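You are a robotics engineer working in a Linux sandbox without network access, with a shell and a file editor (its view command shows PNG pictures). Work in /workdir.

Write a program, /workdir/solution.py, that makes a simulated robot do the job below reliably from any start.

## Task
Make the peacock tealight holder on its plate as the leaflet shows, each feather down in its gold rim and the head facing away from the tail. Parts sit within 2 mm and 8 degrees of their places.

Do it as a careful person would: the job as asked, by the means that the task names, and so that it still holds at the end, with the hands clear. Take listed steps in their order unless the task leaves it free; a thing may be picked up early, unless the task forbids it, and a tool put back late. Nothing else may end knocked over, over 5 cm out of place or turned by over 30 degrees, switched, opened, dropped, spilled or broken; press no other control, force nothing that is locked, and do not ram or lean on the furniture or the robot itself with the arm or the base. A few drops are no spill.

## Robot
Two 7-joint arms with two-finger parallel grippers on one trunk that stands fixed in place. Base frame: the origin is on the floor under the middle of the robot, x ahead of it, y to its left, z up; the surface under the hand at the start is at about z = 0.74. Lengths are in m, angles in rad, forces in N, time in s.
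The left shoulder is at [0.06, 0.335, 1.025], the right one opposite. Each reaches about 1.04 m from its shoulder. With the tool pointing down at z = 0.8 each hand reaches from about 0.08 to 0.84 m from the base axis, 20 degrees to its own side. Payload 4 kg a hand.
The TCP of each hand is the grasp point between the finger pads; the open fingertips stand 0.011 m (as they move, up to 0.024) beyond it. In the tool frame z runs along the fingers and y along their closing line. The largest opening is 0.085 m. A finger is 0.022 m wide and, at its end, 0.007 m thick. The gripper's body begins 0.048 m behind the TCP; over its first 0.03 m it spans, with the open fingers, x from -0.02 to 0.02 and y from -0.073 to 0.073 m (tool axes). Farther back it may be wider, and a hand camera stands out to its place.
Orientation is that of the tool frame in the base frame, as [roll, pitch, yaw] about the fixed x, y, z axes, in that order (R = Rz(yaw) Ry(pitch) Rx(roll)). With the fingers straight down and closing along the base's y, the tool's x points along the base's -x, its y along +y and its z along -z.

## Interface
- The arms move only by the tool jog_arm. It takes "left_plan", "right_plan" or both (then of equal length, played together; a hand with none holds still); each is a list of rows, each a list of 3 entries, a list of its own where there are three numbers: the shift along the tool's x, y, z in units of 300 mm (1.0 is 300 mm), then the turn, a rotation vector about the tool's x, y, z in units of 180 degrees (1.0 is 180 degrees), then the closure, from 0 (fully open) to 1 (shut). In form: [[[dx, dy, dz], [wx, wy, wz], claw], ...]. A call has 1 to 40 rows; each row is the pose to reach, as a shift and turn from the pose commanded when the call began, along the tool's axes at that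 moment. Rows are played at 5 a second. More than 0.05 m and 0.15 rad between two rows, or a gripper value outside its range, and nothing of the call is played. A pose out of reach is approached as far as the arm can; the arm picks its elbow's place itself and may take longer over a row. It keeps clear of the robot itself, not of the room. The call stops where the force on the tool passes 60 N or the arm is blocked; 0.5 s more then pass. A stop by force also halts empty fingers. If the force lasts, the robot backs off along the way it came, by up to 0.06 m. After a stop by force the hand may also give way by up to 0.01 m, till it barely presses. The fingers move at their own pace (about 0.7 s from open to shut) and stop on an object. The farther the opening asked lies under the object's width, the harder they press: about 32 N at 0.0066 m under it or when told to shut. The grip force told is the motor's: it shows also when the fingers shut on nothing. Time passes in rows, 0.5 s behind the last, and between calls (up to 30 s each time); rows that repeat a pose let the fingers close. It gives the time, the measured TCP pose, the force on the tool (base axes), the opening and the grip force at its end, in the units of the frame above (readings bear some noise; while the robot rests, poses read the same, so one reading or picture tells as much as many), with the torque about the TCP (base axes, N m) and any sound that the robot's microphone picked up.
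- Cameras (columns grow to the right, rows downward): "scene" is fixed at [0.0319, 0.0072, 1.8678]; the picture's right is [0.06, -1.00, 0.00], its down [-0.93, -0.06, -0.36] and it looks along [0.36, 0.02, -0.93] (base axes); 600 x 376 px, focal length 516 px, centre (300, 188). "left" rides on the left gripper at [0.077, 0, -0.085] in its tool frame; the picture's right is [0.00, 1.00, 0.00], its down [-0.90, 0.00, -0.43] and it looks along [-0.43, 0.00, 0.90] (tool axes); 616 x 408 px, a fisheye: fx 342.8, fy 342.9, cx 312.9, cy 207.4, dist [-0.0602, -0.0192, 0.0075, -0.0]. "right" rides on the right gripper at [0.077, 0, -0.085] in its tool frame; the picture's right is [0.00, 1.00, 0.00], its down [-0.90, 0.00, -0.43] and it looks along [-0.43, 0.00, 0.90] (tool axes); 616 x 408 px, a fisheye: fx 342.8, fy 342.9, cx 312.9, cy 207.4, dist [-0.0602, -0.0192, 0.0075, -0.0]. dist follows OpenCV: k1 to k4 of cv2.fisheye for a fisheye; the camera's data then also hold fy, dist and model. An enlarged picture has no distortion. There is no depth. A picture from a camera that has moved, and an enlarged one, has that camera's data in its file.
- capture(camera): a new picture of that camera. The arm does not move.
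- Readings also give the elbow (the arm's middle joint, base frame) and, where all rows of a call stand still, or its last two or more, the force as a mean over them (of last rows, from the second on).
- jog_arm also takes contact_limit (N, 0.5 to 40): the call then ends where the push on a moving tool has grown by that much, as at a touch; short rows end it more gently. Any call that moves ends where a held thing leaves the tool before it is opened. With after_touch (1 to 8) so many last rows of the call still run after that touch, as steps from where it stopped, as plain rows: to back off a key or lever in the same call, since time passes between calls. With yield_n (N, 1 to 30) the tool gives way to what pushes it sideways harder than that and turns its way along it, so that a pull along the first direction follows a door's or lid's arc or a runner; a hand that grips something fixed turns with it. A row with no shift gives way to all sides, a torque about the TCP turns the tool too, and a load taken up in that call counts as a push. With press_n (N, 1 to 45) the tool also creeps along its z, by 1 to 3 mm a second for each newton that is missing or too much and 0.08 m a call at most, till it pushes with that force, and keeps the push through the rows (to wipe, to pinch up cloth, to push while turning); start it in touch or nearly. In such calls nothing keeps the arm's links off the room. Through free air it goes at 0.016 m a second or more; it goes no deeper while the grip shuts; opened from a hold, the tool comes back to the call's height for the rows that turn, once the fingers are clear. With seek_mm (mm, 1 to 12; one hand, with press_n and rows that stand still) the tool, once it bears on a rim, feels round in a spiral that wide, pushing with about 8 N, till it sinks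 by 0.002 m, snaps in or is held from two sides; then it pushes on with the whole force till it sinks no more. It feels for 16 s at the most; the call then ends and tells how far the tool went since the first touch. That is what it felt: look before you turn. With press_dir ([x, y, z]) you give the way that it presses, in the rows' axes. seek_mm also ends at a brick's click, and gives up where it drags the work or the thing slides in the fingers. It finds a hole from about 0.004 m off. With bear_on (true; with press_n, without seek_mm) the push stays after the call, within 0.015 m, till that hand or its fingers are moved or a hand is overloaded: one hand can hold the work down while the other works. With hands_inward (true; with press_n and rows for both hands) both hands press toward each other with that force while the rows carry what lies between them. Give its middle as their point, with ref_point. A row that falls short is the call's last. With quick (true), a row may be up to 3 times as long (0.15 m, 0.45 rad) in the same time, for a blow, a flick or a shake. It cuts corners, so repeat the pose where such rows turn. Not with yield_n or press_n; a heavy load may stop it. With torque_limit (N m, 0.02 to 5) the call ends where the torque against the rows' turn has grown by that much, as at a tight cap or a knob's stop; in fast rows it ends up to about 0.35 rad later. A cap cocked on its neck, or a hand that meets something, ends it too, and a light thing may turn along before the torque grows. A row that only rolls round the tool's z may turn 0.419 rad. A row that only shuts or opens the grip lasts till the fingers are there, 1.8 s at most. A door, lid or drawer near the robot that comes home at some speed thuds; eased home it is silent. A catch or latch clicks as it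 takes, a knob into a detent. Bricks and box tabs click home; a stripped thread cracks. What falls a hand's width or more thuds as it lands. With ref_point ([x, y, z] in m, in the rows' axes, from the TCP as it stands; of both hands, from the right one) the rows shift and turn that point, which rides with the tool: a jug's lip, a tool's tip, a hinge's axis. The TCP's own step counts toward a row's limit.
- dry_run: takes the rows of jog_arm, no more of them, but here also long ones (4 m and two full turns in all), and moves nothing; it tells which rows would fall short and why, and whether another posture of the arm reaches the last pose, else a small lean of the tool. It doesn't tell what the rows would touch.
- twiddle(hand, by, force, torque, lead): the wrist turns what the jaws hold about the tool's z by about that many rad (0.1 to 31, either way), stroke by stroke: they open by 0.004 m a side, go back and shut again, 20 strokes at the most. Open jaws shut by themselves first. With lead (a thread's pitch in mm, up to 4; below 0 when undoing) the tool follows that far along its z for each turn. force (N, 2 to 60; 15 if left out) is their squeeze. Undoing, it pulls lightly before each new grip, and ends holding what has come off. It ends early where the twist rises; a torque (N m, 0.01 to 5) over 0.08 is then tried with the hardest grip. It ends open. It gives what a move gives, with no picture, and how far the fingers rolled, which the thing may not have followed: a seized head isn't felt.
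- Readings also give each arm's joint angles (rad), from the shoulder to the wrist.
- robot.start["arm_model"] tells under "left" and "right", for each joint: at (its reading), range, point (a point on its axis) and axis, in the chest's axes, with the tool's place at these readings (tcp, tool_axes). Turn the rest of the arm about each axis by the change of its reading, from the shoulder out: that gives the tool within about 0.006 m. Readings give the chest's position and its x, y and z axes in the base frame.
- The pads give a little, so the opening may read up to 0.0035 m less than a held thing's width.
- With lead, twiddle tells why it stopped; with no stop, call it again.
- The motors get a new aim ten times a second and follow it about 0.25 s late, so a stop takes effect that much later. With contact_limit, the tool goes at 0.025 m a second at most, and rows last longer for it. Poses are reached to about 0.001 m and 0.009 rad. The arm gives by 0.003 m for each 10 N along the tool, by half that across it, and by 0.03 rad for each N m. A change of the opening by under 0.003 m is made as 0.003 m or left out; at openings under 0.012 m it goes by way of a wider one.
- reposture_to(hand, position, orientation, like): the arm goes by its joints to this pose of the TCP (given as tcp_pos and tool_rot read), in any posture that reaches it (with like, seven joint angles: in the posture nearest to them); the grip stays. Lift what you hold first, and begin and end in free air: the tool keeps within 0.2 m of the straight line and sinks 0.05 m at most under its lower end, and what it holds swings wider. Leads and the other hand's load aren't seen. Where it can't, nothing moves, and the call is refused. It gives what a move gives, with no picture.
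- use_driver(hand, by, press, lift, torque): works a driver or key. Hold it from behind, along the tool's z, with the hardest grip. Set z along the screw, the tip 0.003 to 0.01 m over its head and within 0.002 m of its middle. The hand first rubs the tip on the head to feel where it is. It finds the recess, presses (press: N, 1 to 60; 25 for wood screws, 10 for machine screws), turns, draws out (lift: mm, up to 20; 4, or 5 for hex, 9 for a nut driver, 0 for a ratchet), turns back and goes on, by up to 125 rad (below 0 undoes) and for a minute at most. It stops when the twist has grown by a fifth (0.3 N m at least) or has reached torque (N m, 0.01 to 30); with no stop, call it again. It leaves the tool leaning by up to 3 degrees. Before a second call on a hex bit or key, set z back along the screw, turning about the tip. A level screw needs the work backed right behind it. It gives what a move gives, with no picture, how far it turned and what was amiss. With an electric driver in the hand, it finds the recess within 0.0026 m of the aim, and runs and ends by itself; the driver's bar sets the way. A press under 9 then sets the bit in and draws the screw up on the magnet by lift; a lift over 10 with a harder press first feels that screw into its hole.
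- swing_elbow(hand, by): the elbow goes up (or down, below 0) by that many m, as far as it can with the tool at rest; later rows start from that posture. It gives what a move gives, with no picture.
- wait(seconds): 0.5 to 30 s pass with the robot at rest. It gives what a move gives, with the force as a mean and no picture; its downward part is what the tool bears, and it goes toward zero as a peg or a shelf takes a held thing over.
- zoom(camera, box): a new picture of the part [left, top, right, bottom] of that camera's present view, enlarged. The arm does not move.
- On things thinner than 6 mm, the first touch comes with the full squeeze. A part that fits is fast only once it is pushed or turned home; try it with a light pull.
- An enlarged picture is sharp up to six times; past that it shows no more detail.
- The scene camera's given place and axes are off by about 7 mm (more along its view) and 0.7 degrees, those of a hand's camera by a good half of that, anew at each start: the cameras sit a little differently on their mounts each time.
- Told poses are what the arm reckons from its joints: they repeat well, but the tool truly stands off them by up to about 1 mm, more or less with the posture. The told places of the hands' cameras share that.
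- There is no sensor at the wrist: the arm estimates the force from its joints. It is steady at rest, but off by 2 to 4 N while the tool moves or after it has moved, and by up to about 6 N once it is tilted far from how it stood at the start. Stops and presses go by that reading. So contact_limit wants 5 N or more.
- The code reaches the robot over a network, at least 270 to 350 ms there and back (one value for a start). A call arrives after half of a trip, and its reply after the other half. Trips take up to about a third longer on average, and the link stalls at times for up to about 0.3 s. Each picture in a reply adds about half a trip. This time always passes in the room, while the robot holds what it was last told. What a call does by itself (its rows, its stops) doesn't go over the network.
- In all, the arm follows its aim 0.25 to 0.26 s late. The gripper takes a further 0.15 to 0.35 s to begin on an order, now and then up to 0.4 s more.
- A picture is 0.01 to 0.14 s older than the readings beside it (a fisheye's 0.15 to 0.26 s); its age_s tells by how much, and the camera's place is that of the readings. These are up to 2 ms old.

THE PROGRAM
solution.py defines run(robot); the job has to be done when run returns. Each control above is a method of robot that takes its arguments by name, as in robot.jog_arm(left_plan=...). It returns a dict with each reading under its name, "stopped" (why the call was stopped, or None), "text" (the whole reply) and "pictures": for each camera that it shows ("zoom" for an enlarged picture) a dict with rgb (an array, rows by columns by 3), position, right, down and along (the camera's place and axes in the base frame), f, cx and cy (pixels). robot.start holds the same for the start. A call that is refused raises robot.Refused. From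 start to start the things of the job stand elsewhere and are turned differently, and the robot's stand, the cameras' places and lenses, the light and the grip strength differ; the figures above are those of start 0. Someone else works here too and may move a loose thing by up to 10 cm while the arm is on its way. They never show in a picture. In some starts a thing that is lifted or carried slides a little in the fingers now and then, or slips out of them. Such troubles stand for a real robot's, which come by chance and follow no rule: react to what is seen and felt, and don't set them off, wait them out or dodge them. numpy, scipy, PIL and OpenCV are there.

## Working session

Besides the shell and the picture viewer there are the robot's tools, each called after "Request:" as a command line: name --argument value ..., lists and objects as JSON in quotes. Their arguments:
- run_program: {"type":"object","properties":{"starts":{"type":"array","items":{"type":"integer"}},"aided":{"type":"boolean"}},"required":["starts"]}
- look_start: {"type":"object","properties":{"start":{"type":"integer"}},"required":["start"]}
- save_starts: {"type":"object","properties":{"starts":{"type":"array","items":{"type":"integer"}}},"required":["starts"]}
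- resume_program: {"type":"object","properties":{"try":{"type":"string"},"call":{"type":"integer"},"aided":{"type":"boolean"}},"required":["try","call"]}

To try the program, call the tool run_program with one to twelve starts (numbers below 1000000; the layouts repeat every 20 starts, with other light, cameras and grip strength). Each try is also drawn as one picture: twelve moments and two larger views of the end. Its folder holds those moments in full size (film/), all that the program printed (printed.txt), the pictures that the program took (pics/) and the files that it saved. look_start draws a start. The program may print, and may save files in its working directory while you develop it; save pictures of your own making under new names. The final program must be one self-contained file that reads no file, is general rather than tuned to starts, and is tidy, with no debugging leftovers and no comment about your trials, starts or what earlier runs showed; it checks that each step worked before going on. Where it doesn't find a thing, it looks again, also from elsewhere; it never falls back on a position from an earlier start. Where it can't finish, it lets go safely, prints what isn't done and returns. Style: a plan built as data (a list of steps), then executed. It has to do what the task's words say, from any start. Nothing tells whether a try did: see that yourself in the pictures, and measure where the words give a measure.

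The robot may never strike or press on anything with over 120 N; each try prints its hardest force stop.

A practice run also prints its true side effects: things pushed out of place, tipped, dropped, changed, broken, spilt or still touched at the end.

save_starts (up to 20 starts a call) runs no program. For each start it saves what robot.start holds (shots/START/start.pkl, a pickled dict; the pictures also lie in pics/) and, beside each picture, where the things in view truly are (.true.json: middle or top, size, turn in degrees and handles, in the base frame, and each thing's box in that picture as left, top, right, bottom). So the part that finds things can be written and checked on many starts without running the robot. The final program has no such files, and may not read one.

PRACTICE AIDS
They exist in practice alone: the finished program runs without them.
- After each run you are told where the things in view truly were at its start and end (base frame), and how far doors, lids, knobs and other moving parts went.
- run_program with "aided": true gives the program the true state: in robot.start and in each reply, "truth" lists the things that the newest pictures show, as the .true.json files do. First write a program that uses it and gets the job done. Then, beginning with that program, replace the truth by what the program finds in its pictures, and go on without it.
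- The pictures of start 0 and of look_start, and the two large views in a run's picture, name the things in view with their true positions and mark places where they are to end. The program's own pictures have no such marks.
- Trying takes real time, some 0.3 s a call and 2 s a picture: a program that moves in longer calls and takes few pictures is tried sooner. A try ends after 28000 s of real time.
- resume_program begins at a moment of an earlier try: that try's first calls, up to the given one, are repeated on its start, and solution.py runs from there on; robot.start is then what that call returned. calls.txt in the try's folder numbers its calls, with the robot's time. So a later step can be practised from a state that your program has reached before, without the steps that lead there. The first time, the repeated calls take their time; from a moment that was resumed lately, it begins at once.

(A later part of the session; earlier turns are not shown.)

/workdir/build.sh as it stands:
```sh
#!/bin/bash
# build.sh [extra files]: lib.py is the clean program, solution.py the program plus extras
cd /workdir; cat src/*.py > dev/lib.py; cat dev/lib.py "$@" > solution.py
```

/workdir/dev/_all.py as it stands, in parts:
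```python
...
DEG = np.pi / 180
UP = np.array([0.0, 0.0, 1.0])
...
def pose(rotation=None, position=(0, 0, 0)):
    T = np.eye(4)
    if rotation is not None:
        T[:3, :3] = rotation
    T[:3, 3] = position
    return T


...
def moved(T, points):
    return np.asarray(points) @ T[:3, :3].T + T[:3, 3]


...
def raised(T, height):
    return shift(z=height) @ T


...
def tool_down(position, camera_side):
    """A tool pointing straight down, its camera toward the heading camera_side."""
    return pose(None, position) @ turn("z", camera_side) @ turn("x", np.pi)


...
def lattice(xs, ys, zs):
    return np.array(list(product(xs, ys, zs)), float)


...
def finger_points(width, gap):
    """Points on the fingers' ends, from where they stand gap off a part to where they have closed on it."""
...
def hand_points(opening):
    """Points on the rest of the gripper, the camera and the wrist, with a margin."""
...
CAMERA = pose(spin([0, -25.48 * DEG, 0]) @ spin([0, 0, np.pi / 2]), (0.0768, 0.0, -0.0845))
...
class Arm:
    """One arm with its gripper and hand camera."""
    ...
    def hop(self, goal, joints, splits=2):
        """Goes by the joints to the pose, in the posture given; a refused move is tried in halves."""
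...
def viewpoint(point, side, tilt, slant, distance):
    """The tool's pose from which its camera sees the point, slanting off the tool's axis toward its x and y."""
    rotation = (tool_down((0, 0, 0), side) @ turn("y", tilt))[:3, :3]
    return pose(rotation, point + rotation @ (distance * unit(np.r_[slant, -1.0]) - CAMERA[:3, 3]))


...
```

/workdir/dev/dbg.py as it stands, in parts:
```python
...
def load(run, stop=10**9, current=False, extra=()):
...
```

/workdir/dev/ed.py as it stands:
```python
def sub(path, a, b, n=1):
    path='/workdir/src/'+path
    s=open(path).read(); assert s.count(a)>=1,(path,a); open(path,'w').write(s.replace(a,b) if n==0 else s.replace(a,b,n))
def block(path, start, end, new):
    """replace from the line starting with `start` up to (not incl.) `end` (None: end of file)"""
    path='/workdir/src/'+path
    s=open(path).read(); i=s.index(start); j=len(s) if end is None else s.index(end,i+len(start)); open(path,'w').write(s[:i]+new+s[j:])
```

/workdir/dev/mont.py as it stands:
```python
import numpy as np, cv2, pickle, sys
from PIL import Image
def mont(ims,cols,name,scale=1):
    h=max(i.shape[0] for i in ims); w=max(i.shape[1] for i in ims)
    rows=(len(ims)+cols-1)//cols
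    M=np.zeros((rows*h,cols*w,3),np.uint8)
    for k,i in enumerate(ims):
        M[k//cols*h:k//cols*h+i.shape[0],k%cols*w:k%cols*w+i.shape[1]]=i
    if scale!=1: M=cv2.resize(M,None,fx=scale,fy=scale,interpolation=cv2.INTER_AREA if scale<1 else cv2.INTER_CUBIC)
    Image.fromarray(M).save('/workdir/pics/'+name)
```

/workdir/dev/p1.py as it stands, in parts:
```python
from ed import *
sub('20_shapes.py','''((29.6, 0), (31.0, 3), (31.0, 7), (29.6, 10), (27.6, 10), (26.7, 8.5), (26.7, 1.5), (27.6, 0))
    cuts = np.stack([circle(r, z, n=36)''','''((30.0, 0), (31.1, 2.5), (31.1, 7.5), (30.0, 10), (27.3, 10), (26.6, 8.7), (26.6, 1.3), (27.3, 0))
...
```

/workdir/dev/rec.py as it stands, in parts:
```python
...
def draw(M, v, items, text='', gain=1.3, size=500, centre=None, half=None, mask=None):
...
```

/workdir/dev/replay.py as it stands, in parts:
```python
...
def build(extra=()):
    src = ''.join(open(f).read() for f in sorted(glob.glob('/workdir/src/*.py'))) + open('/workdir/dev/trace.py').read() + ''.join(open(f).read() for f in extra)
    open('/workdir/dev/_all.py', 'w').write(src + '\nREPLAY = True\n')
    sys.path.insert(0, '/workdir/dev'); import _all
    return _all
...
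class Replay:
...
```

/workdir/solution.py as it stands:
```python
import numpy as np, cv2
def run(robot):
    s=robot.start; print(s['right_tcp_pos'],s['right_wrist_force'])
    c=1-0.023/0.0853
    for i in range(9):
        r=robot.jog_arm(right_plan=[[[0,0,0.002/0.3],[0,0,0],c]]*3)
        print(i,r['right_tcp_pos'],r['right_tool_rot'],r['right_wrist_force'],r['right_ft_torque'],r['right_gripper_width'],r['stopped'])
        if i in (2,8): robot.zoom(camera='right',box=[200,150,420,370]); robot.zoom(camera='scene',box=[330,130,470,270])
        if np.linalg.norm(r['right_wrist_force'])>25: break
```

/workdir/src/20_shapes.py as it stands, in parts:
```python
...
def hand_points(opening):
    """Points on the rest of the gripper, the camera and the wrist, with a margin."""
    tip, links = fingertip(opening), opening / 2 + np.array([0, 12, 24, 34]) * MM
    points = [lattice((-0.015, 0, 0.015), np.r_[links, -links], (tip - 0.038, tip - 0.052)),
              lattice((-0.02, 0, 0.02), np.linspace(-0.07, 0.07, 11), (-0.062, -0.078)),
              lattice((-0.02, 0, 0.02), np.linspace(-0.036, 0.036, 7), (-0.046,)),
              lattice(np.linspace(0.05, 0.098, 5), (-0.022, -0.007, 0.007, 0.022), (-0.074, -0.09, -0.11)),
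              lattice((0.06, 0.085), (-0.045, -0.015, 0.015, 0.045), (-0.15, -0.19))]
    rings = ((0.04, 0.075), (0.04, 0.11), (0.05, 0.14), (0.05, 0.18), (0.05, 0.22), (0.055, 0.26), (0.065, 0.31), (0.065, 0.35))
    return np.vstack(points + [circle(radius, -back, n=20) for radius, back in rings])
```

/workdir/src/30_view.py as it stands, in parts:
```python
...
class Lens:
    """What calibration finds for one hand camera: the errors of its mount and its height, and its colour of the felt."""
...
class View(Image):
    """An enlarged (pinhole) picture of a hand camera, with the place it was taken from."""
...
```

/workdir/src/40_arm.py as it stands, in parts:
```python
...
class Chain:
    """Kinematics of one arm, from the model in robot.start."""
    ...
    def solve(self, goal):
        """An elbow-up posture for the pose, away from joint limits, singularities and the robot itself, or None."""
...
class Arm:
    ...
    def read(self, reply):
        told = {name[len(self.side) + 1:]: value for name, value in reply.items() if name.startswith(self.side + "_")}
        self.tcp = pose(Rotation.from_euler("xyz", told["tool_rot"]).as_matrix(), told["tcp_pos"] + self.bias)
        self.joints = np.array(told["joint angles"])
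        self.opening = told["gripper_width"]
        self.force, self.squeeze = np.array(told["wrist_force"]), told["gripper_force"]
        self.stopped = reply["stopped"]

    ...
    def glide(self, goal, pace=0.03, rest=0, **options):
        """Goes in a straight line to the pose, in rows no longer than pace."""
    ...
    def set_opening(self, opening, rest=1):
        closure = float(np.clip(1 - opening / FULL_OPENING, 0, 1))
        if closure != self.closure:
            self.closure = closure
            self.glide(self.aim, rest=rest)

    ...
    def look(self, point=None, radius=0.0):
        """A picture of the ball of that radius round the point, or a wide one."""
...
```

View /workdir/runs/021_start16/film.png

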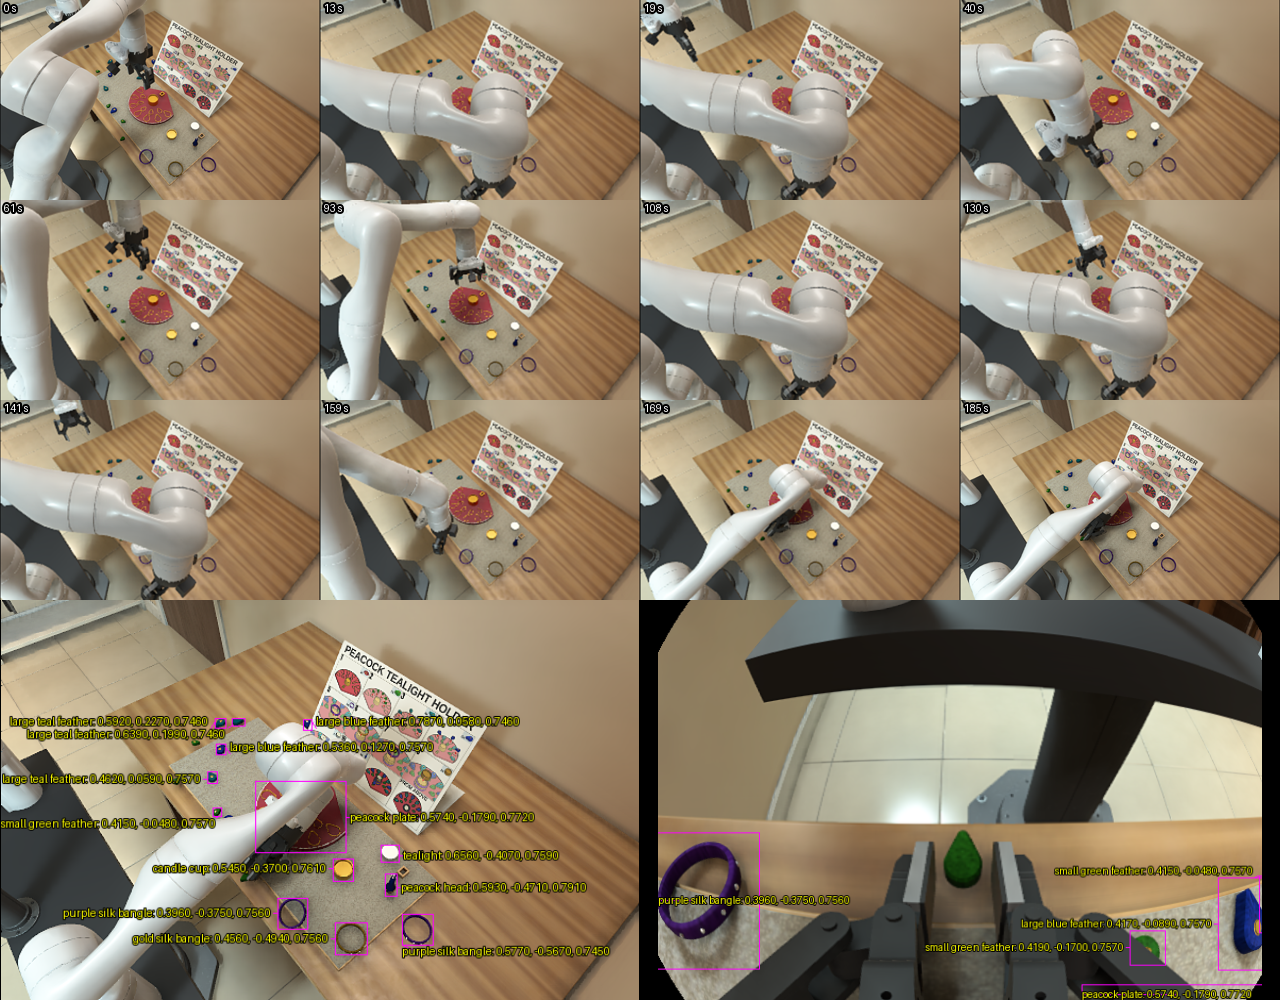

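```bash
cd /workdir && cat > dev/exp4.py <<'E'


def run(robot):
    import pickle
    L, R = Arm(robot, "left"), Arm(robot, "right")
    for a in (L, R): a.glide(raised(a.aim, max(1.12 - a.aim[2, 3], 0)))
    out = []
    p = np.array([0.52, -0.12, 1.02])
    G = tool_down(p, np.pi); R.hop(G, R.chain.solve(G)); R.set_opening(0.023)
    T = None
    for tilt in (1.15, 1.0, 0.9, 0.8):
        for s in (1, -1):
            c = viewpoint(p + UP * 0.1, np.pi / 2 * s, tilt * s, (0.3 * s + 0.2, 0), 0.34)
            print(tilt, s, c[:3, 3], c[:3, 2], L.chain.solve(c) is not None)
            if T is None and c[1, 3] > p[1] + 0.15 and L.chain.solve(c) is not None: T = c
    L.hop(T, L.chain.solve(T))
    for yaw in (180, 135, 90, 45, -45, -90, -135):
        G = tool_down(p, yaw * DEG); j = R.chain.solve(G)
        if j is None: continue
        R.hop(G, j)
        v = L.look(p + UP * 0.11, 0.17)
        out.append((yaw, v.picture, R.tcp, R.opening, R.joints))
    pickle.dump(out, open('hand.pkl', 'wb'))
E
./build.sh dev/exp4.py; cd dev; python - <<'E'
from replay import *
M=build(); R=Replay('020_start0'); L=M.Chain(R.start,'left'); np.set_printoptions(precision=2)
p=np.array([0.52,-0.12,1.02])
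for tilt in (1.15,1.0,.9,.8):
    for s in (1,-1):
        c=M.viewpoint(p+M.UP*.1,np.pi/2*s,tilt*s,(.3*s+.2,0),.34); print(tilt,s,c[:3,3],c[:3,2],M.moved(c,M.CAMERA[:3,3]),L.solve(c) is not None)
E
```

```text
1.15 1 [ 0.52 -0.29  1.28] [ 0.    0.91 -0.41] [ 0.52 -0.34  1.38] False
1.15 -1 [ 0.52 -0.31  1.32] [-0.    0.91 -0.41] [ 0.52 -0.41  1.29] False
1.0 1 [ 0.52 -0.26  1.3 ] [ 0.    0.84 -0.54] [ 0.52 -0.29  1.41] False
1.0 -1 [ 0.52 -0.27  1.35] [-0.    0.84 -0.54] [ 0.52 -0.39  1.33] False
0.9 1 [ 0.52 -0.25  1.32] [ 0.    0.78 -0.62] [ 0.52 -0.26  1.43] False
0.9 -1 [ 0.52 -0.25  1.36] [-0.    0.78 -0.62] [ 0.52 -0.36  1.36] False
0.8 1 [ 0.52 -0.23  1.33] [ 0.    0.72 -0.7 ] [ 0.52 -0.23  1.44] False
0.8 -1 [ 0.52 -0.22  1.38] [-0.    0.72 -0.7 ] [ 0.52 -0.34  1.38] False
```

```bash
cd /workdir && cat > dev/exp4.py <<'E'


def run(robot):
    import pickle
    L, R = Arm(robot, "left"), Arm(robot, "right")
    for a in (L, R): a.glide(raised(a.aim, max(1.12 - a.aim[2, 3], 0)))
    out = []
    p = np.array([0.50, -0.12, 1.0])
    G = tool_down(p, np.pi); R.hop(G, R.chain.solve(G)); R.set_opening(0.023)
    T = pose(np.array([[0, 0, 1.0], [-1, 0, 0], [0, -1.0, 0]]).T, (0.50, 0.10, 1.08))
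    L.hop(T, L.chain.solve(T))
    for yaw in (180, 135, 90, 45, -45, -90, -135):
        G = tool_down(p, yaw * DEG); j = R.chain.solve(G)
        if j is None: continue
        R.hop(G, j)
        v = L.look(p + UP * 0.12, 0.18)
        out.append((yaw, v.picture, R.tcp, R.opening, R.joints))
    pickle.dump(out, open('hand.pkl', 'wb'))
E
./build.sh dev/exp4.py; cd dev; python - <<'E'
from replay import *
M=build(); R=Replay('020_start0'); L=M.Chain(R.start,'left'); np.set_printoptions(precision=2)
T = M.pose(np.array([[0, 0, 1.0], [-1, 0, 0], [0, -1.0, 0]]).T, (0.50, 0.10, 1.08)); print(np.linalg.det(T), L.solve(T))
E
```

```text
1.0 [-0.18  0.71  0.    1.85 -1.42  1.67  2.57]
```

Request:
run_program --starts '[0]'

```text
start 0: the program ran to its end; ended at 50 s after 19 calls; force stops 0; side effects: none; picture: runs/022_start0/film.png
truly, at the start (base frame, m): peacock plate middle [0.412, 0.025, 0.772], turned -90.0 degrees; purple silk bangle middle [0.254, -0.163, 0.756], turned 89.0 degrees; gold silk bangle middle [0.373, -0.188, 0.756], turned -2.0 degrees; purple silk bangle middle [0.497, -0.361, 0.745], turned -144.0 degrees; candle cup middle [0.235, -0.047, 0.757], turned -100.0 degrees; tealight middle [0.533, -0.16, 0.759], turned -172.0 degrees; peacock head middle [0.405, -0.365, 0.78], turned 1.0 degrees; large teal feather middle [0.459, 0.187, 0.757], turned -48.0 degrees; large blue feather middle [0.538, 0.264, 0.757], turned 10.0 degrees; large teal feather middle [0.28, 0.414, 0.746], turned -98.0 degrees; large blue feather middle [0.232, 0.014, 0.749], turned 94.0 degrees; large teal feather middle [0.336, 0.409, 0.746], turned 32.0 degrees; large blue feather middle [0.305, 0.329, 0.757], turned 123.0 degrees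; large teal feather middle [0.347, 0.224, 0.757], turned 65.0 degrees; small green feather middle [0.255, 0.125, 0.757], turned -32.0 degrees; small green feather middle [0.223, 0.344, 0.746], turned -113.0 degrees
truly, at the end (base frame, m): peacock plate middle [0.412, 0.025, 0.772], turned -90.0 degrees; purple silk bangle middle [0.254, -0.163, 0.756], turned 89.0 degrees; gold silk bangle middle [0.373, -0.188, 0.756], turned -2.0 degrees; purple silk bangle middle [0.497, -0.361, 0.745], turned -144.0 degrees; candle cup middle [0.235, -0.047, 0.757], turned -100.0 degrees; tealight middle [0.533, -0.16, 0.759], turned -172.0 degrees; peacock head middle [0.405, -0.365, 0.78], turned 1.0 degrees; large teal feather middle [0.459, 0.187, 0.757], turned -48.0 degrees; large blue feather middle [0.538, 0.264, 0.757], turned 10.0 degrees; large teal feather middle [0.28, 0.414, 0.746], turned -98.0 degrees; large blue feather middle [0.232, 0.014, 0.749], turned 94.0 degrees; large teal feather middle [0.336, 0.409, 0.746], turned 32.0 degrees; large blue feather middle [0.305, 0.329, 0.757], turned 123.0 degrees; large teal feather middle [0.347, 0.224, 0.757], turned 65.0 degrees; small green feather middle [0.255, 0.125, 0.757], turned -32.0 degrees; small green feather middle [0.223, 0.344, 0.746], turned -113.0 degrees
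```

```bash
cd /workdir/dev && cat > h1.py <<'E'
from rec import *
from mont import mont
M=build(); ims=[]
D=pickle.load(open('/workdir/runs/022_start0/hand.pkl','rb'))
for yaw,pic,T,o,j in D:
    v=M.View(pic,M.Lens(),0.085,0.3)
    print(yaw,v.raw.shape)
    if yaw in map(int,sys.argv[1:]):
        ims.append(draw(M,v,[(M.hand_points(o),T),(M.finger_points(o,0),T)],str(yaw),size=800,gain=1.6))
mont(ims,2,'m.png')
E
python h1.py 180 90
```

```text
180 (616, 616, 3)
135 (616, 616, 3)
90 (616, 616, 3)
45 (616, 616, 3)
-45 (616, 616, 3)
-90 (616, 616, 3)
-135 (616, 616, 3)
```

View /workdir/pics/m.png

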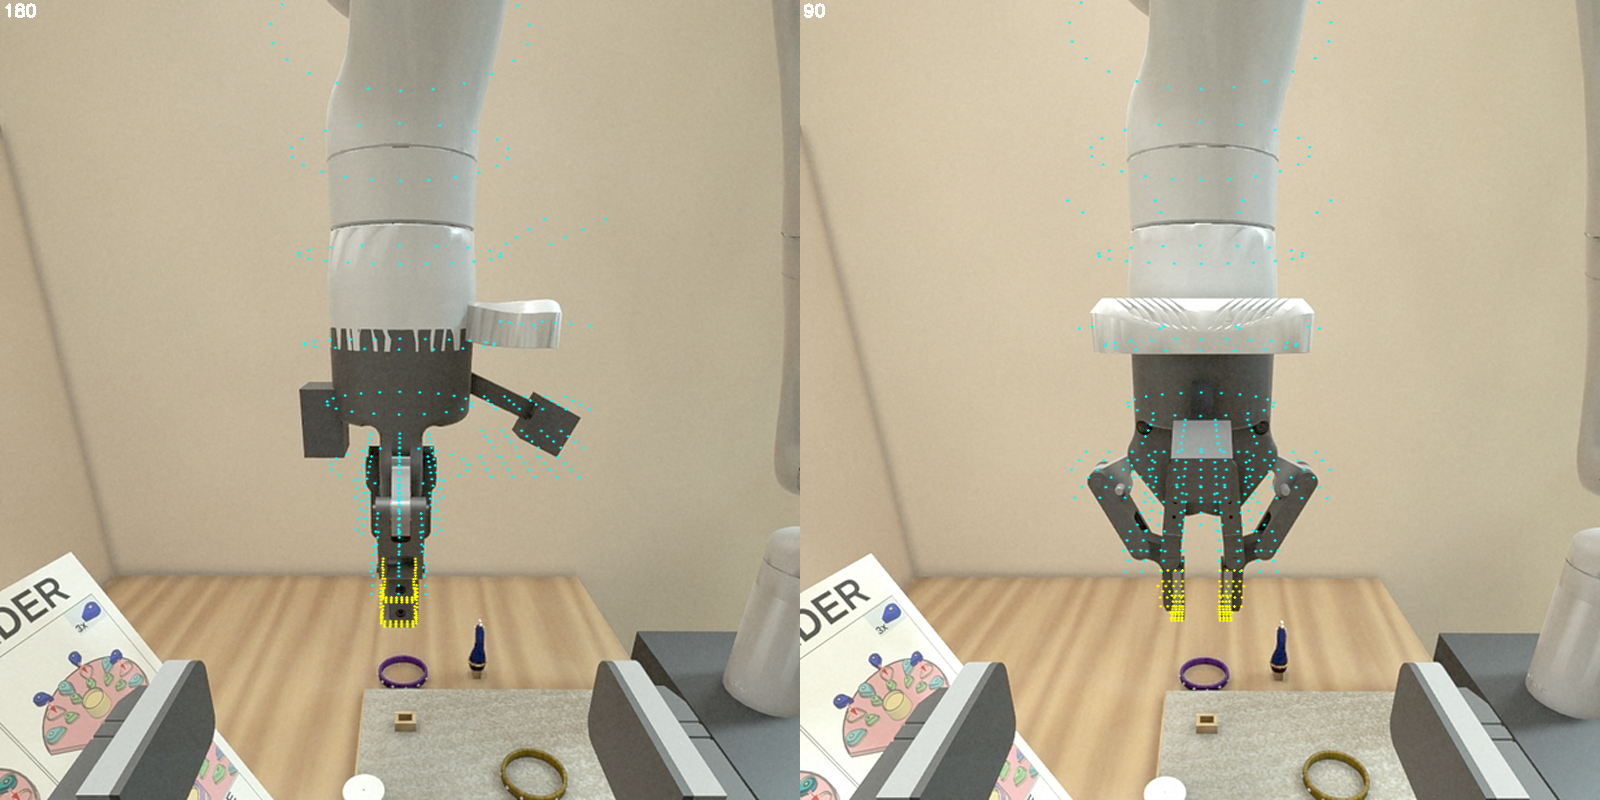

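```bash
cd /workdir/dev && cat > h1.py <<'E'
from rec import *
from mont import mont
M=build(); ims=[]
D=pickle.load(open('/workdir/runs/022_start0/hand.pkl','rb'))
box=M.lattice((-0.030,-0.053),(-0.016,0.016),(-0.082,-0.119))
for yaw,pic,T,o,j in D:
    v=M.View(pic,M.Lens(),0.085,0.3)
    if yaw in map(int,sys.argv[1:]):
        ims.append(draw(M,v,[(M.hand_points(o),T),(box,T)],str(yaw),size=750,gain=1.8,centre=M.moved(T,(0,0,-0.075)),half=0.115))
mont(ims,2,'m.png')
E
python h1.py 180 -90 -45 -135
```

```text
(no output)
```

View /workdir/pics/m.png

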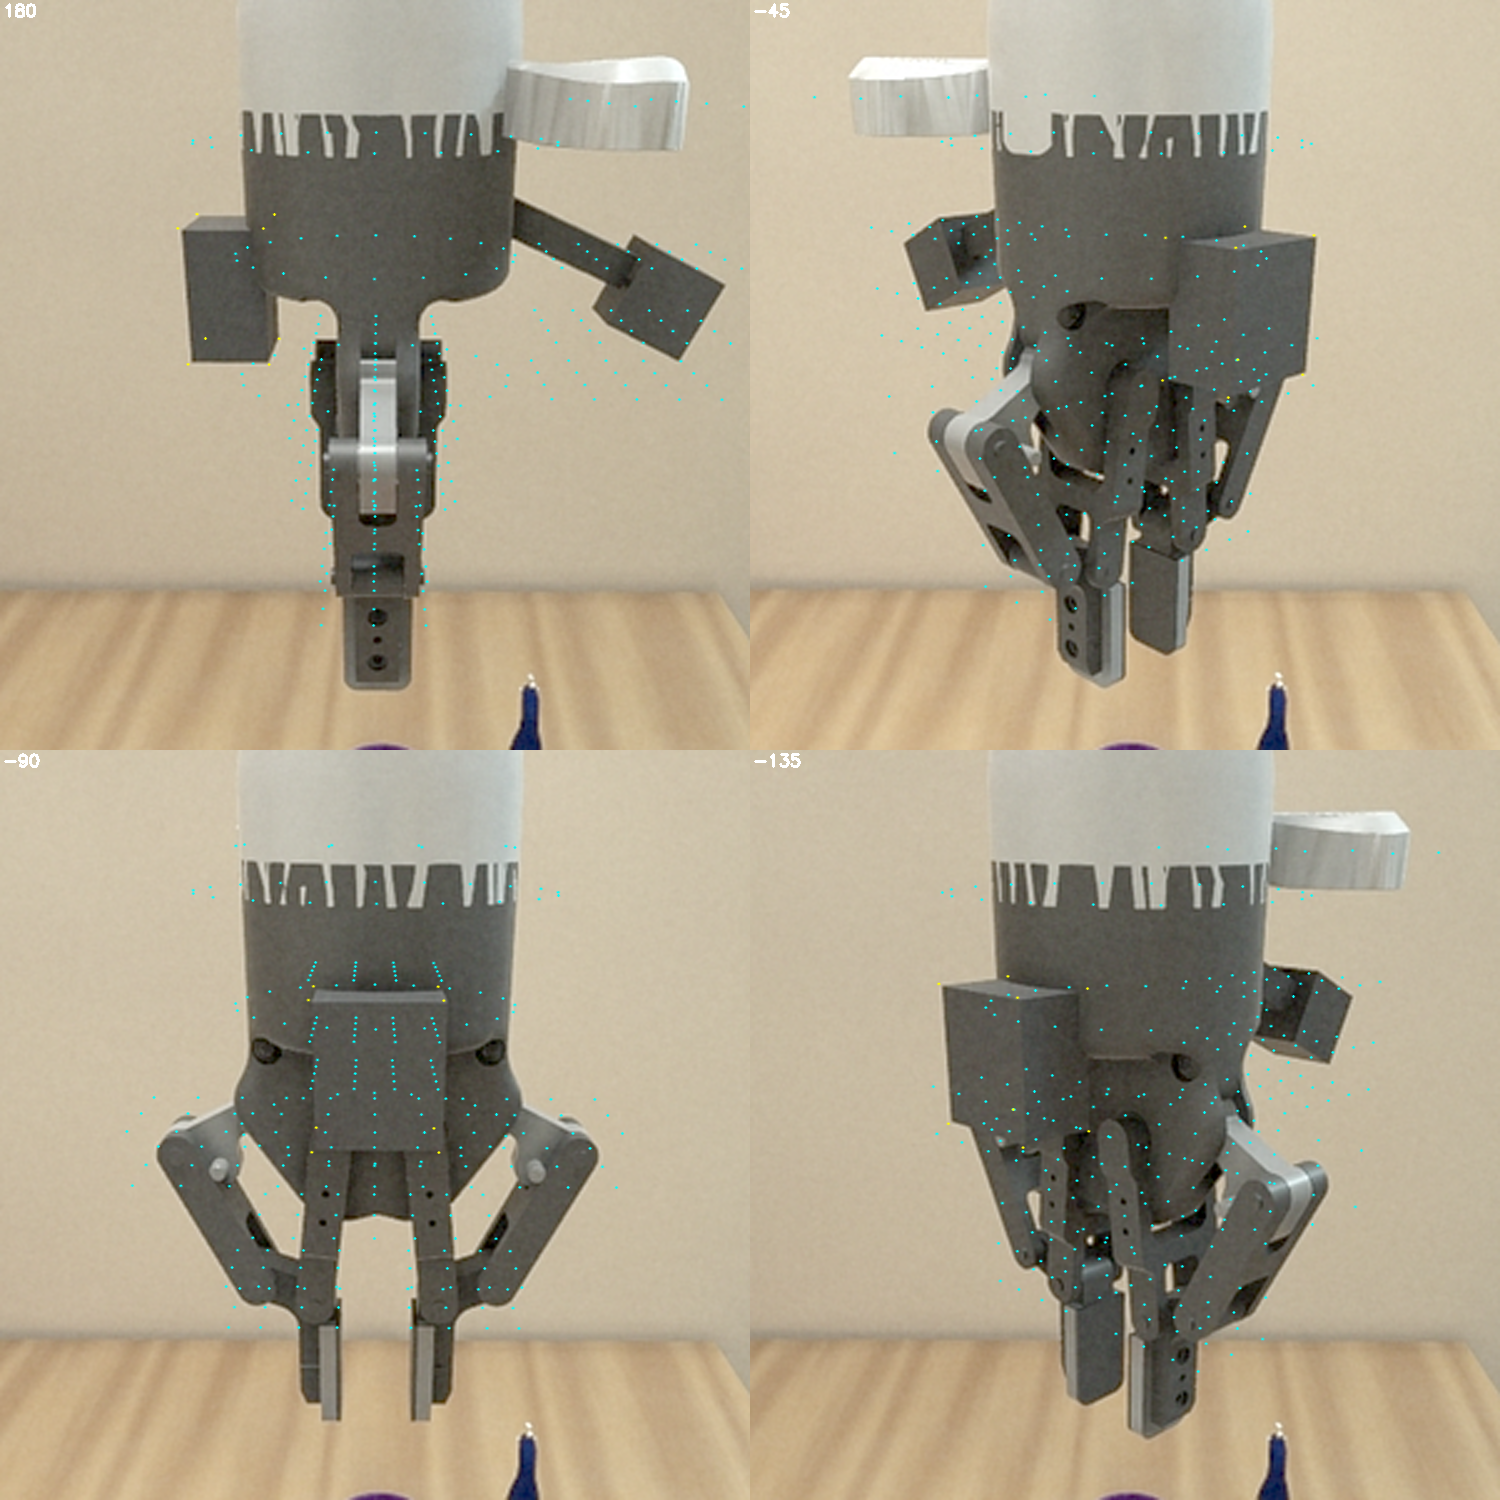

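```bash
cd /workdir/dev && python - <<'E'
from ed import *
sub('20_shapes.py','''    """Points on the rest of the gripper, the camera and the wrist, with a margin."""''','''    """Points on the rest of the gripper, its camera, the box across from that, and the wrist, with a margin."""''')
sub('20_shapes.py','''              lattice((0.06, 0.085), (-0.045, -0.015, 0.015, 0.045), (-0.15, -0.19))]
    rings = ((0.04, 0.075), (0.04, 0.11), (0.05, 0.14),''','''              lattice((-0.03, -0.042, -0.054), (-0.017, -0.006, 0.006, 0.017), (-0.081, -0.094, -0.107, -0.12)),
              lattice((0.055, 0.08), np.linspace(-0.048, 0.048, 7), (-0.135, -0.16))]
    rings = ((0.04, 0.095), (0.04, 0.115), (0.05, 0.14),''')
E
cd ..; ./build.sh dev/trace.py; python -c "
import ast;ast.parse(open('solution.py').read())"
```

```text
(no output)
```

Request:
run_program --starts '[9,12,16,7,11,4]' --aided true

```text
start 9: the program ran to its end; ended at 1002 s after 396 calls; force stops 0; side effects: none; picture: runs/023_start9/film.png
truly, at the start (base frame, m): peacock plate middle [0.462, 0.025, 0.772], turned -90.0 degrees; purple silk bangle middle [0.291, -0.002, 0.754], turned 173.0 degrees; gold silk bangle middle [0.293, -0.322, 0.751], turned -54.0 degrees; purple silk bangle middle [0.418, -0.266, 0.756], turned -107.0 degrees; candle cup middle [0.478, -0.174, 0.761], turned -84.0 degrees; tealight middle [0.617, -0.227, 0.748], turned 117.0 degrees; peacock head middle [0.54, -0.302, 0.791], turned 26.0 degrees; large teal feather middle [0.65, 0.28, 0.746], turned 78.0 degrees; large blue feather middle [0.578, 0.266, 0.757], turned 139.0 degrees; large teal feather middle [0.533, 0.404, 0.746], turned -133.0 degrees; large blue feather middle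 [0.33, 0.246, 0.757], turned 140.0 degrees; large teal feather middle [0.374, 0.326, 0.757], turned -71.0 degrees; large blue feather middle [0.49, 0.337, 0.757], turned -30.0 degrees; large teal feather middle [0.478, 0.272, 0.757], turned -35.0 degrees; small green feather middle [0.588, 0.328, 0.757], turned -97.0 degrees; small green feather middle [0.38, 0.268, 0.757], turned -155.0 degrees
truly, at the end (base frame, m): peacock plate middle [0.494, 0.078, 0.772], turned -90.0 degrees; purple silk bangle middle [0.291, -0.002, 0.754], turned 173.0 degrees; gold silk bangle middle [0.293, -0.322, 0.751], turned -54.0 degrees; purple silk bangle middle [0.418, -0.266, 0.756], turned -107.0 degrees; candle cup middle [0.478, -0.174, 0.761], turned -84.0 degrees; tealight middle [0.617, -0.227, 0.748], turned 117.0 degrees; peacock head middle [0.54, -0.302, 0.791], turned 26.0 degrees; large teal feather middle [0.65, 0.28, 0.746], turned 78.0 degrees; large blue feather middle [0.578, 0.266, 0.757], turned 139.0 degrees; large teal feather middle [0.533, 0.404, 0.746], turned -133.0 degrees; large blue feather middle [0.33, 0.246, 0.757], turned 140.0 degrees; large teal feather middle [0.374, 0.326, 0.757], turned -71.0 degrees; large blue feather middle [0.49, 0.337, 0.757], turned -30.0 degrees; large teal feather middle [0.478, 0.272, 0.757], turned -35.0 degrees; small green feather middle [0.588, 0.328, 0.757], turned -97.0 degrees; small green feather middle [0.38, 0.268, 0.757], turned -155.0 degrees
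Not done: small green feather in inner rim 1; small green feather in inner rim 2; small green feather in inner rim 3; small green feather in inner rim 4; small green feather in inner rim 5; large teal feather in outer rim 1; large teal feather in outer rim 3; large teal feather in outer rim 5; large teal feather in outer rim 7; large blue feather in outer rim 2; large blue feather in outer rim 4; large blue feather in outer rim 6; purple bangle number 1 on the post; gold bangle number 2 on the post; purple bangle number 3 on the post; candle cup in the post; tealight in the cup; peacock head in its socket
calls 396 sim 1002 cpu 36 real 514

start 12: the program ran to its end; ended at 1639 s after 847 calls; force stops 0; side effects: none; picture: runs/023_start12/film.png
truly, at the start (base frame, m): peacock plate middle [0.413, -0.175, 0.772], turned -90.0 degrees; purple silk bangle middle [0.326, -0.351, 0.756], turned -1.0 degrees; gold silk bangle middle [0.26, -0.508, 0.754], turned 167.0 degrees; purple silk bangle middle [0.366, -0.571, 0.745], turned 147.0 degrees; candle cup middle [0.553, -0.519, 0.758], turned 160.0 degrees; tealight middle [0.551, -0.45, 0.755], turned 9.0 degrees; peacock head middle [0.402, -0.465, 0.791], turned 98.0 degrees; large teal feather middle [0.453, 0.055, 0.757], turned -98.0 degrees; large blue feather middle [0.585, 0.077, 0.746], turned 11.0 degrees; large teal feather middle [0.291, 0.105, 0.757], turned -80.0 degrees; large blue feather middle [0.257, 0.003, 0.757], turned -60.0 degrees; large teal feather middle [0.311, 0.222, 0.746], turned 162.0 degrees; large blue feather middle [0.371, 0.222, 0.746], turned 14.0 degrees; large teal feather middle [0.251, -0.114, 0.757], turned 41.0 degrees; small green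 feather middle [0.534, 0.125, 0.757], turned -28.0 degrees; small green feather middle [0.231, 0.111, 0.746], turned -76.0 degrees
truly, at the end (base frame, m): peacock plate middle [0.412, -0.175, 0.772], turned -90.0 degrees; purple silk bangle middle [0.394, -0.175, 0.768], turned 0.0 degrees; gold silk bangle middle [0.394, -0.175, 0.778], turned 156.0 degrees; purple silk bangle middle [0.395, -0.175, 0.788], turned -135.0 degrees; candle cup middle [0.394, -0.175, 0.794], turned 165.0 degrees; tealight middle [0.394, -0.176, 0.806], turned 12.0 degrees; peacock head middle [0.329, -0.175, 0.803], turned -90.0 degrees; large teal feather middle [0.394, -0.077, 0.769], turned 89.0 degrees; large blue feather middle [0.493, -0.175, 0.769], turned 0.0 degrees; large teal feather middle [0.479, -0.224, 0.769], turned -30.0 degrees; large blue feather middle [0.443, -0.26, 0.769], turned -58.0 degrees; large teal feather middle [0.48, -0.126, 0.769], turned 30.0 degrees; large blue feather middle [0.444, -0.09, 0.769], turned 60.0 degrees; large teal feather middle [0.394, -0.274, 0.769], turned -89.0 degrees; small green feather middle [0.457, -0.175, 0.769], turned 0.0 degrees; small green feather middle [0.443, -0.137, 0.769], turned 37.0 degrees
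large teal feather in outer rim 3: the large teal feather is no longer where it was
gold bangle number 2 on the post: the gold bangle has moved in the fingers
The peacock tealight holder is finished.
calls 847 sim 1639 cpu 104 real 1064

start 16: the program ran to its end; ended at 1186 s after 514 calls; force stops 0; side effects: none; picture: runs/023_start16/film.png
truly, at the start (base frame, m): peacock plate middle [0.579, -0.177, 0.772], turned 94.0 degrees; purple silk bangle middle [0.396, -0.375, 0.756], turned 129.0 degrees; gold silk bangle middle [0.456, -0.494, 0.756], turned 49.0 degrees; purple silk bangle middle [0.577, -0.567, 0.745], turned 29.0 degrees; candle cup middle [0.545, -0.37, 0.761], turned -90.0 degrees; tealight middle [0.656, -0.407, 0.759], turned 25.0 degrees; peacock head middle [0.593, -0.471, 0.791], turned 107.0 degrees; large teal feather middle [0.644, 0.004, 0.757], turned -17.0 degrees; large blue feather middle [0.787, 0.058, 0.746], turned 56.0 degrees; large teal feather middle [0.592, 0.227, 0.746], turned 9.0 degrees; large blue feather middle [0.417, -0.089, 0.757], turned 7.0 degrees; large teal feather middle [0.639, 0.199, 0.746], turned 155.0 degrees; large blue feather middle [0.536, 0.127, 0.757], turned -153.0 degrees; large teal feather middle [0.462, 0.059, 0.757], turned -92.0 degrees; small green feather middle [0.415, -0.048, 0.757], turned -169.0 degrees; small green feather middle [0.419, -0.17, 0.757], turned 126.0 degrees
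truly, at the end (base frame, m): peacock plate middle [0.579, -0.177, 0.772], turned 94.0 degrees; purple silk bangle middle [0.396, -0.375, 0.756], turned 129.0 degrees; gold silk bangle middle [0.456, -0.494, 0.756], turned 49.0 degrees; purple silk bangle middle [0.577, -0.567, 0.745], turned 29.0 degrees; candle cup middle [0.545, -0.37, 0.761], turned -90.0 degrees; tealight middle [0.656, -0.407, 0.759], turned 25.0 degrees; peacock head middle [0.593, -0.471, 0.791], turned 107.0 degrees; large teal feather middle [0.644, 0.004, 0.757], turned -17.0 degrees; large blue feather middle [0.787, 0.058, 0.746], turned 56.0 degrees; large teal feather middle [0.592, 0.227, 0.746], turned 9.0 degrees; large blue feather middle [0.475, -0.032, 0.757], turned 7.0 degrees; large teal feather middle [0.639, 0.199, 0.746], turned 155.0 degrees; large blue feather middle [0.536, 0.127, 0.757], turned -153.0 degrees; large teal feather middle [0.462, 0.059, 0.757], turned -92.0 degrees; small green feather middle [0.577, -0.116, 0.769], turned 108.0 degrees; small green feather middle [0.545, -0.14, 0.769], turned 146.0 degrees
Not done: small green feather in inner rim 3; small green feather in inner rim 4; small green feather in inner rim 5; large teal feather in outer rim 1; large teal feather in outer rim 3; large teal feather in outer rim 5; large teal feather in outer rim 7; large blue feather in outer rim 2; large blue feather in outer rim 4; large blue feather in outer rim 6; purple bangle number 1 on the post; gold bangle number 2 on the post; purple bangle number 3 on the post; candle cup in the post; tealight in the cup; peacock head in its socket
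calls 514 sim 1186 cpu 47 real 648

start 7: the program ran to its end; ended at 1361 s after 733 calls; force stops 0; side effects: none; picture: runs/023_start7/film.png
truly, at the start (base frame, m): peacock plate middle [0.513, -0.025, 0.772], turned -90.0 degrees; purple silk bangle middle [0.357, -0.02, 0.756], turned 89.0 degrees; gold silk bangle middle [0.379, -0.374, 0.756], turned 48.0 degrees; purple silk bangle middle [0.53, -0.294, 0.756], turned 5.0 degrees; candle cup middle [0.359, -0.234, 0.761], turned 101.0 degrees; tealight middle [0.627, -0.223, 0.759], turned -38.0 degrees; peacock head middle [0.574, -0.388, 0.78], turned 14.0 degrees; large teal feather middle [0.577, 0.141, 0.757], turned -161.0 degrees; large blue feather middle [0.638, 0.157, 0.757], turned -99.0 degrees; large teal feather middle [0.511, 0.318, 0.757], turned -65.0 degrees; large blue feather middle [0.338, 0.061, 0.752], turned -34.0 degrees; large teal feather middle [0.578, 0.32, 0.757], turned 155.0 degrees; large blue feather middle [0.441, 0.252, 0.757], turned -153.0 degrees; large teal feather middle [0.332, 0.115, 0.757], turned -179.0 degrees; small green feather middle [0.403, 0.143, 0.757], turned -10.0 degrees; small green feather middle [0.491, 0.213, 0.757], turned 20.0 degrees
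truly, at the end (base frame, m): peacock plate middle [0.513, -0.025, 0.772], turned -90.0 degrees; purple silk bangle middle [0.494, -0.025, 0.768], turned 92.0 degrees; gold silk bangle middle [0.494, -0.025, 0.778], turned 51.0 degrees; purple silk bangle middle [0.495, -0.025, 0.788], turned 7.0 degrees; candle cup middle [0.495, -0.026, 0.794], turned 101.0 degrees; tealight middle [0.494, -0.026, 0.806], turned -39.0 degrees; peacock head middle [0.429, -0.025, 0.803], turned -90.0 degrees; large teal feather middle [0.496, -0.124, 0.769], turned -90.0 degrees; large blue feather middle [0.593, -0.025, 0.769], turned 0.0 degrees; large teal feather middle [0.495, 0.072, 0.769], turned 90.0 degrees; large blue feather middle [0.545, -0.11, 0.769], turned -60.0 degrees; large teal feather middle [0.58, 0.024, 0.769], turned 30.0 degrees; large blue feather middle [0.544, 0.059, 0.769], turned 60.0 degrees; large teal feather middle [0.581, -0.074, 0.769], turned -30.0 degrees; small green feather middle [0.545, -0.063, 0.769], turned -38.0 degrees; small green feather middle [0.558, -0.026, 0.769], turned 0.0 degrees
small green feather in inner rim 4: the small green feather slipped out of the fingers
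The peacock tealight holder is finished.
calls 733 sim 1361 cpu 87 real 864

start 11: the program ran to its end; ended at 1186 s after 515 calls; force stops 0; side effects: none; picture: runs/023_start11/film.png
truly, at the start (base frame, m): peacock plate middle [0.463, -0.075, 0.772], turned -90.0 degrees; purple silk bangle middle [0.296, -0.069, 0.756], turned -109.0 degrees; gold silk bangle middle [0.364, -0.428, 0.754], turned -79.0 degrees; purple silk bangle middle [0.459, -0.347, 0.756], turned 83.0 degrees; candle cup middle [0.329, -0.347, 0.761], turned -161.0 degrees; tealight middle [0.599, -0.338, 0.756], turned 34.0 degrees; peacock head middle [0.581, -0.469, 0.75], turned -147.0 degrees; large teal feather middle [0.556, 0.178, 0.757], turned 69.0 degrees; large blue feather middle [0.641, 0.191, 0.746], turned -124.0 degrees; large teal feather middle [0.494, 0.25, 0.757], turned 117.0 degrees; large blue feather middle [0.452, 0.105, 0.757], turned 85.0 degrees; large teal feather middle [0.37, 0.196, 0.757], turned 117.0 degrees; large blue feather middle [0.442, 0.314, 0.746], turned 141.0 degrees; large teal feather middle [0.286, 0.064, 0.752], turned -154.0 degrees; small green feather middle [0.452, 0.174, 0.757], turned 143.0 degrees; small green feather middle [0.272, 0.223, 0.746], turned -101.0 degrees
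truly, at the end (base frame, m): peacock plate middle [0.462, -0.075, 0.772], turned -90.0 degrees; purple silk bangle middle [0.296, -0.069, 0.756], turned -109.0 degrees; gold silk bangle middle [0.364, -0.429, 0.754], turned -79.0 degrees; purple silk bangle middle [0.459, -0.347, 0.756], turned 83.0 degrees; candle cup middle [0.329, -0.347, 0.761], turned -161.0 degrees; tealight middle [0.599, -0.338, 0.756], turned 34.0 degrees; peacock head middle [0.581, -0.469, 0.75], turned -147.0 degrees; large teal feather middle [0.556, 0.178, 0.757], turned 69.0 degrees; large blue feather middle [0.641, 0.191, 0.746], turned -124.0 degrees; large teal feather middle [0.494, 0.25, 0.757], turned 117.0 degrees; large blue feather middle [0.452, 0.105, 0.757], turned 85.0 degrees; large teal feather middle [0.37, 0.196, 0.757], turned 117.0 degrees; large blue feather middle [0.442, 0.314, 0.746], turned 141.0 degrees; large teal feather middle [0.285, 0.065, 0.752], turned -154.0 degrees; small green feather middle [0.507, -0.075, 0.769], turned 0.0 degrees; small green feather middle [0.357, 0.083, 0.757], turned 172.0 degrees
Not done: small green feather in inner rim 5; large teal feather in outer rim 1; large teal feather in outer rim 3; large teal feather in outer rim 5; large teal feather in outer rim 7; large blue feather in outer rim 2; large blue feather in outer rim 4; large blue feather in outer rim 6; purple bangle number 1 on the post; gold bangle number 2 on the post; purple bangle number 3 on the post; candle cup in the post; tealight in the cup; peacock head in its socket
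calls 515 sim 1186 cpu 47 real 646

start 4: the program ran to its end; ended at 1333 s after 706 calls; force stops 0; side effects: none; picture: runs/023_start4/film.png
truly, at the start (base frame, m): peacock plate middle [0.463, -0.075, 0.772], turned -90.0 degrees; purple silk bangle middle [0.293, -0.157, 0.754], turned -177.0 degrees; gold silk bangle middle [0.296, -0.061, 0.756], turned 180.0 degrees; purple silk bangle middle [0.437, -0.471, 0.745], turned 114.0 degrees; candle cup middle [0.434, -0.286, 0.761], turned 87.0 degrees; tealight middle [0.525, -0.284, 0.759], turned -126.0 degrees; peacock head middle [0.537, -0.441, 0.78], turned -135.0 degrees; large teal feather middle [0.668, 0.168, 0.746], turned 137.0 degrees; large blue feather middle [0.544, 0.165, 0.757], turned 12.0 degrees; large teal feather middle [0.355, 0.289, 0.749], turned 168.0 degrees; large blue feather middle [0.454, 0.08, 0.757], turned 16.0 degrees; large teal feather middle [0.483, 0.288, 0.75], turned -43.0 degrees; large blue feather middle [0.404, 0.267, 0.757], turned 169.0 degrees; large teal feather middle [0.31, 0.082, 0.757], turned 3.0 degrees; small green feather middle [0.285, 0.196, 0.746], turned 53.0 degrees; small green feather middle [0.332, 0.166, 0.757], turned 19.0 degrees
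truly, at the end (base frame, m): peacock plate middle [0.463, -0.075, 0.772], turned -90.0 degrees; purple silk bangle middle [0.444, -0.076, 0.768], turned -179.0 degrees; gold silk bangle middle [0.444, -0.074, 0.778], turned 179.0 degrees; purple silk bangle middle [0.445, -0.075, 0.788], turned 115.0 degrees; candle cup middle [0.445, -0.075, 0.794], turned 87.0 degrees; tealight middle [0.445, -0.075, 0.806], turned -127.0 degrees; peacock head middle [0.379, -0.075, 0.803], turned -90.0 degrees; large teal feather middle [0.53, -0.124, 0.769], turned -30.0 degrees; large blue feather middle [0.543, -0.075, 0.769], turned 0.0 degrees; large teal feather middle [0.445, 0.023, 0.769], turned 90.0 degrees; large blue feather middle [0.494, -0.16, 0.769], turned -60.0 degrees; large teal feather middle [0.53, -0.026, 0.769], turned 32.0 degrees; large blue feather middle [0.495, 0.01, 0.769], turned 60.0 degrees; large teal feather middle [0.445, -0.173, 0.769], turned -89.0 degrees; small green feather middle [0.46, -0.015, 0.769], turned 74.0 degrees; small green feather middle [0.494, -0.113, 0.769], turned -38.0 degrees
gold bangle number 2 on the post: the gold bangle slipped out of the fingers
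tealight in the cup: the tealight has moved in the fingers
The peacock tealight holder is finished.
calls 706 sim 1332 cpu 88 real 839
```

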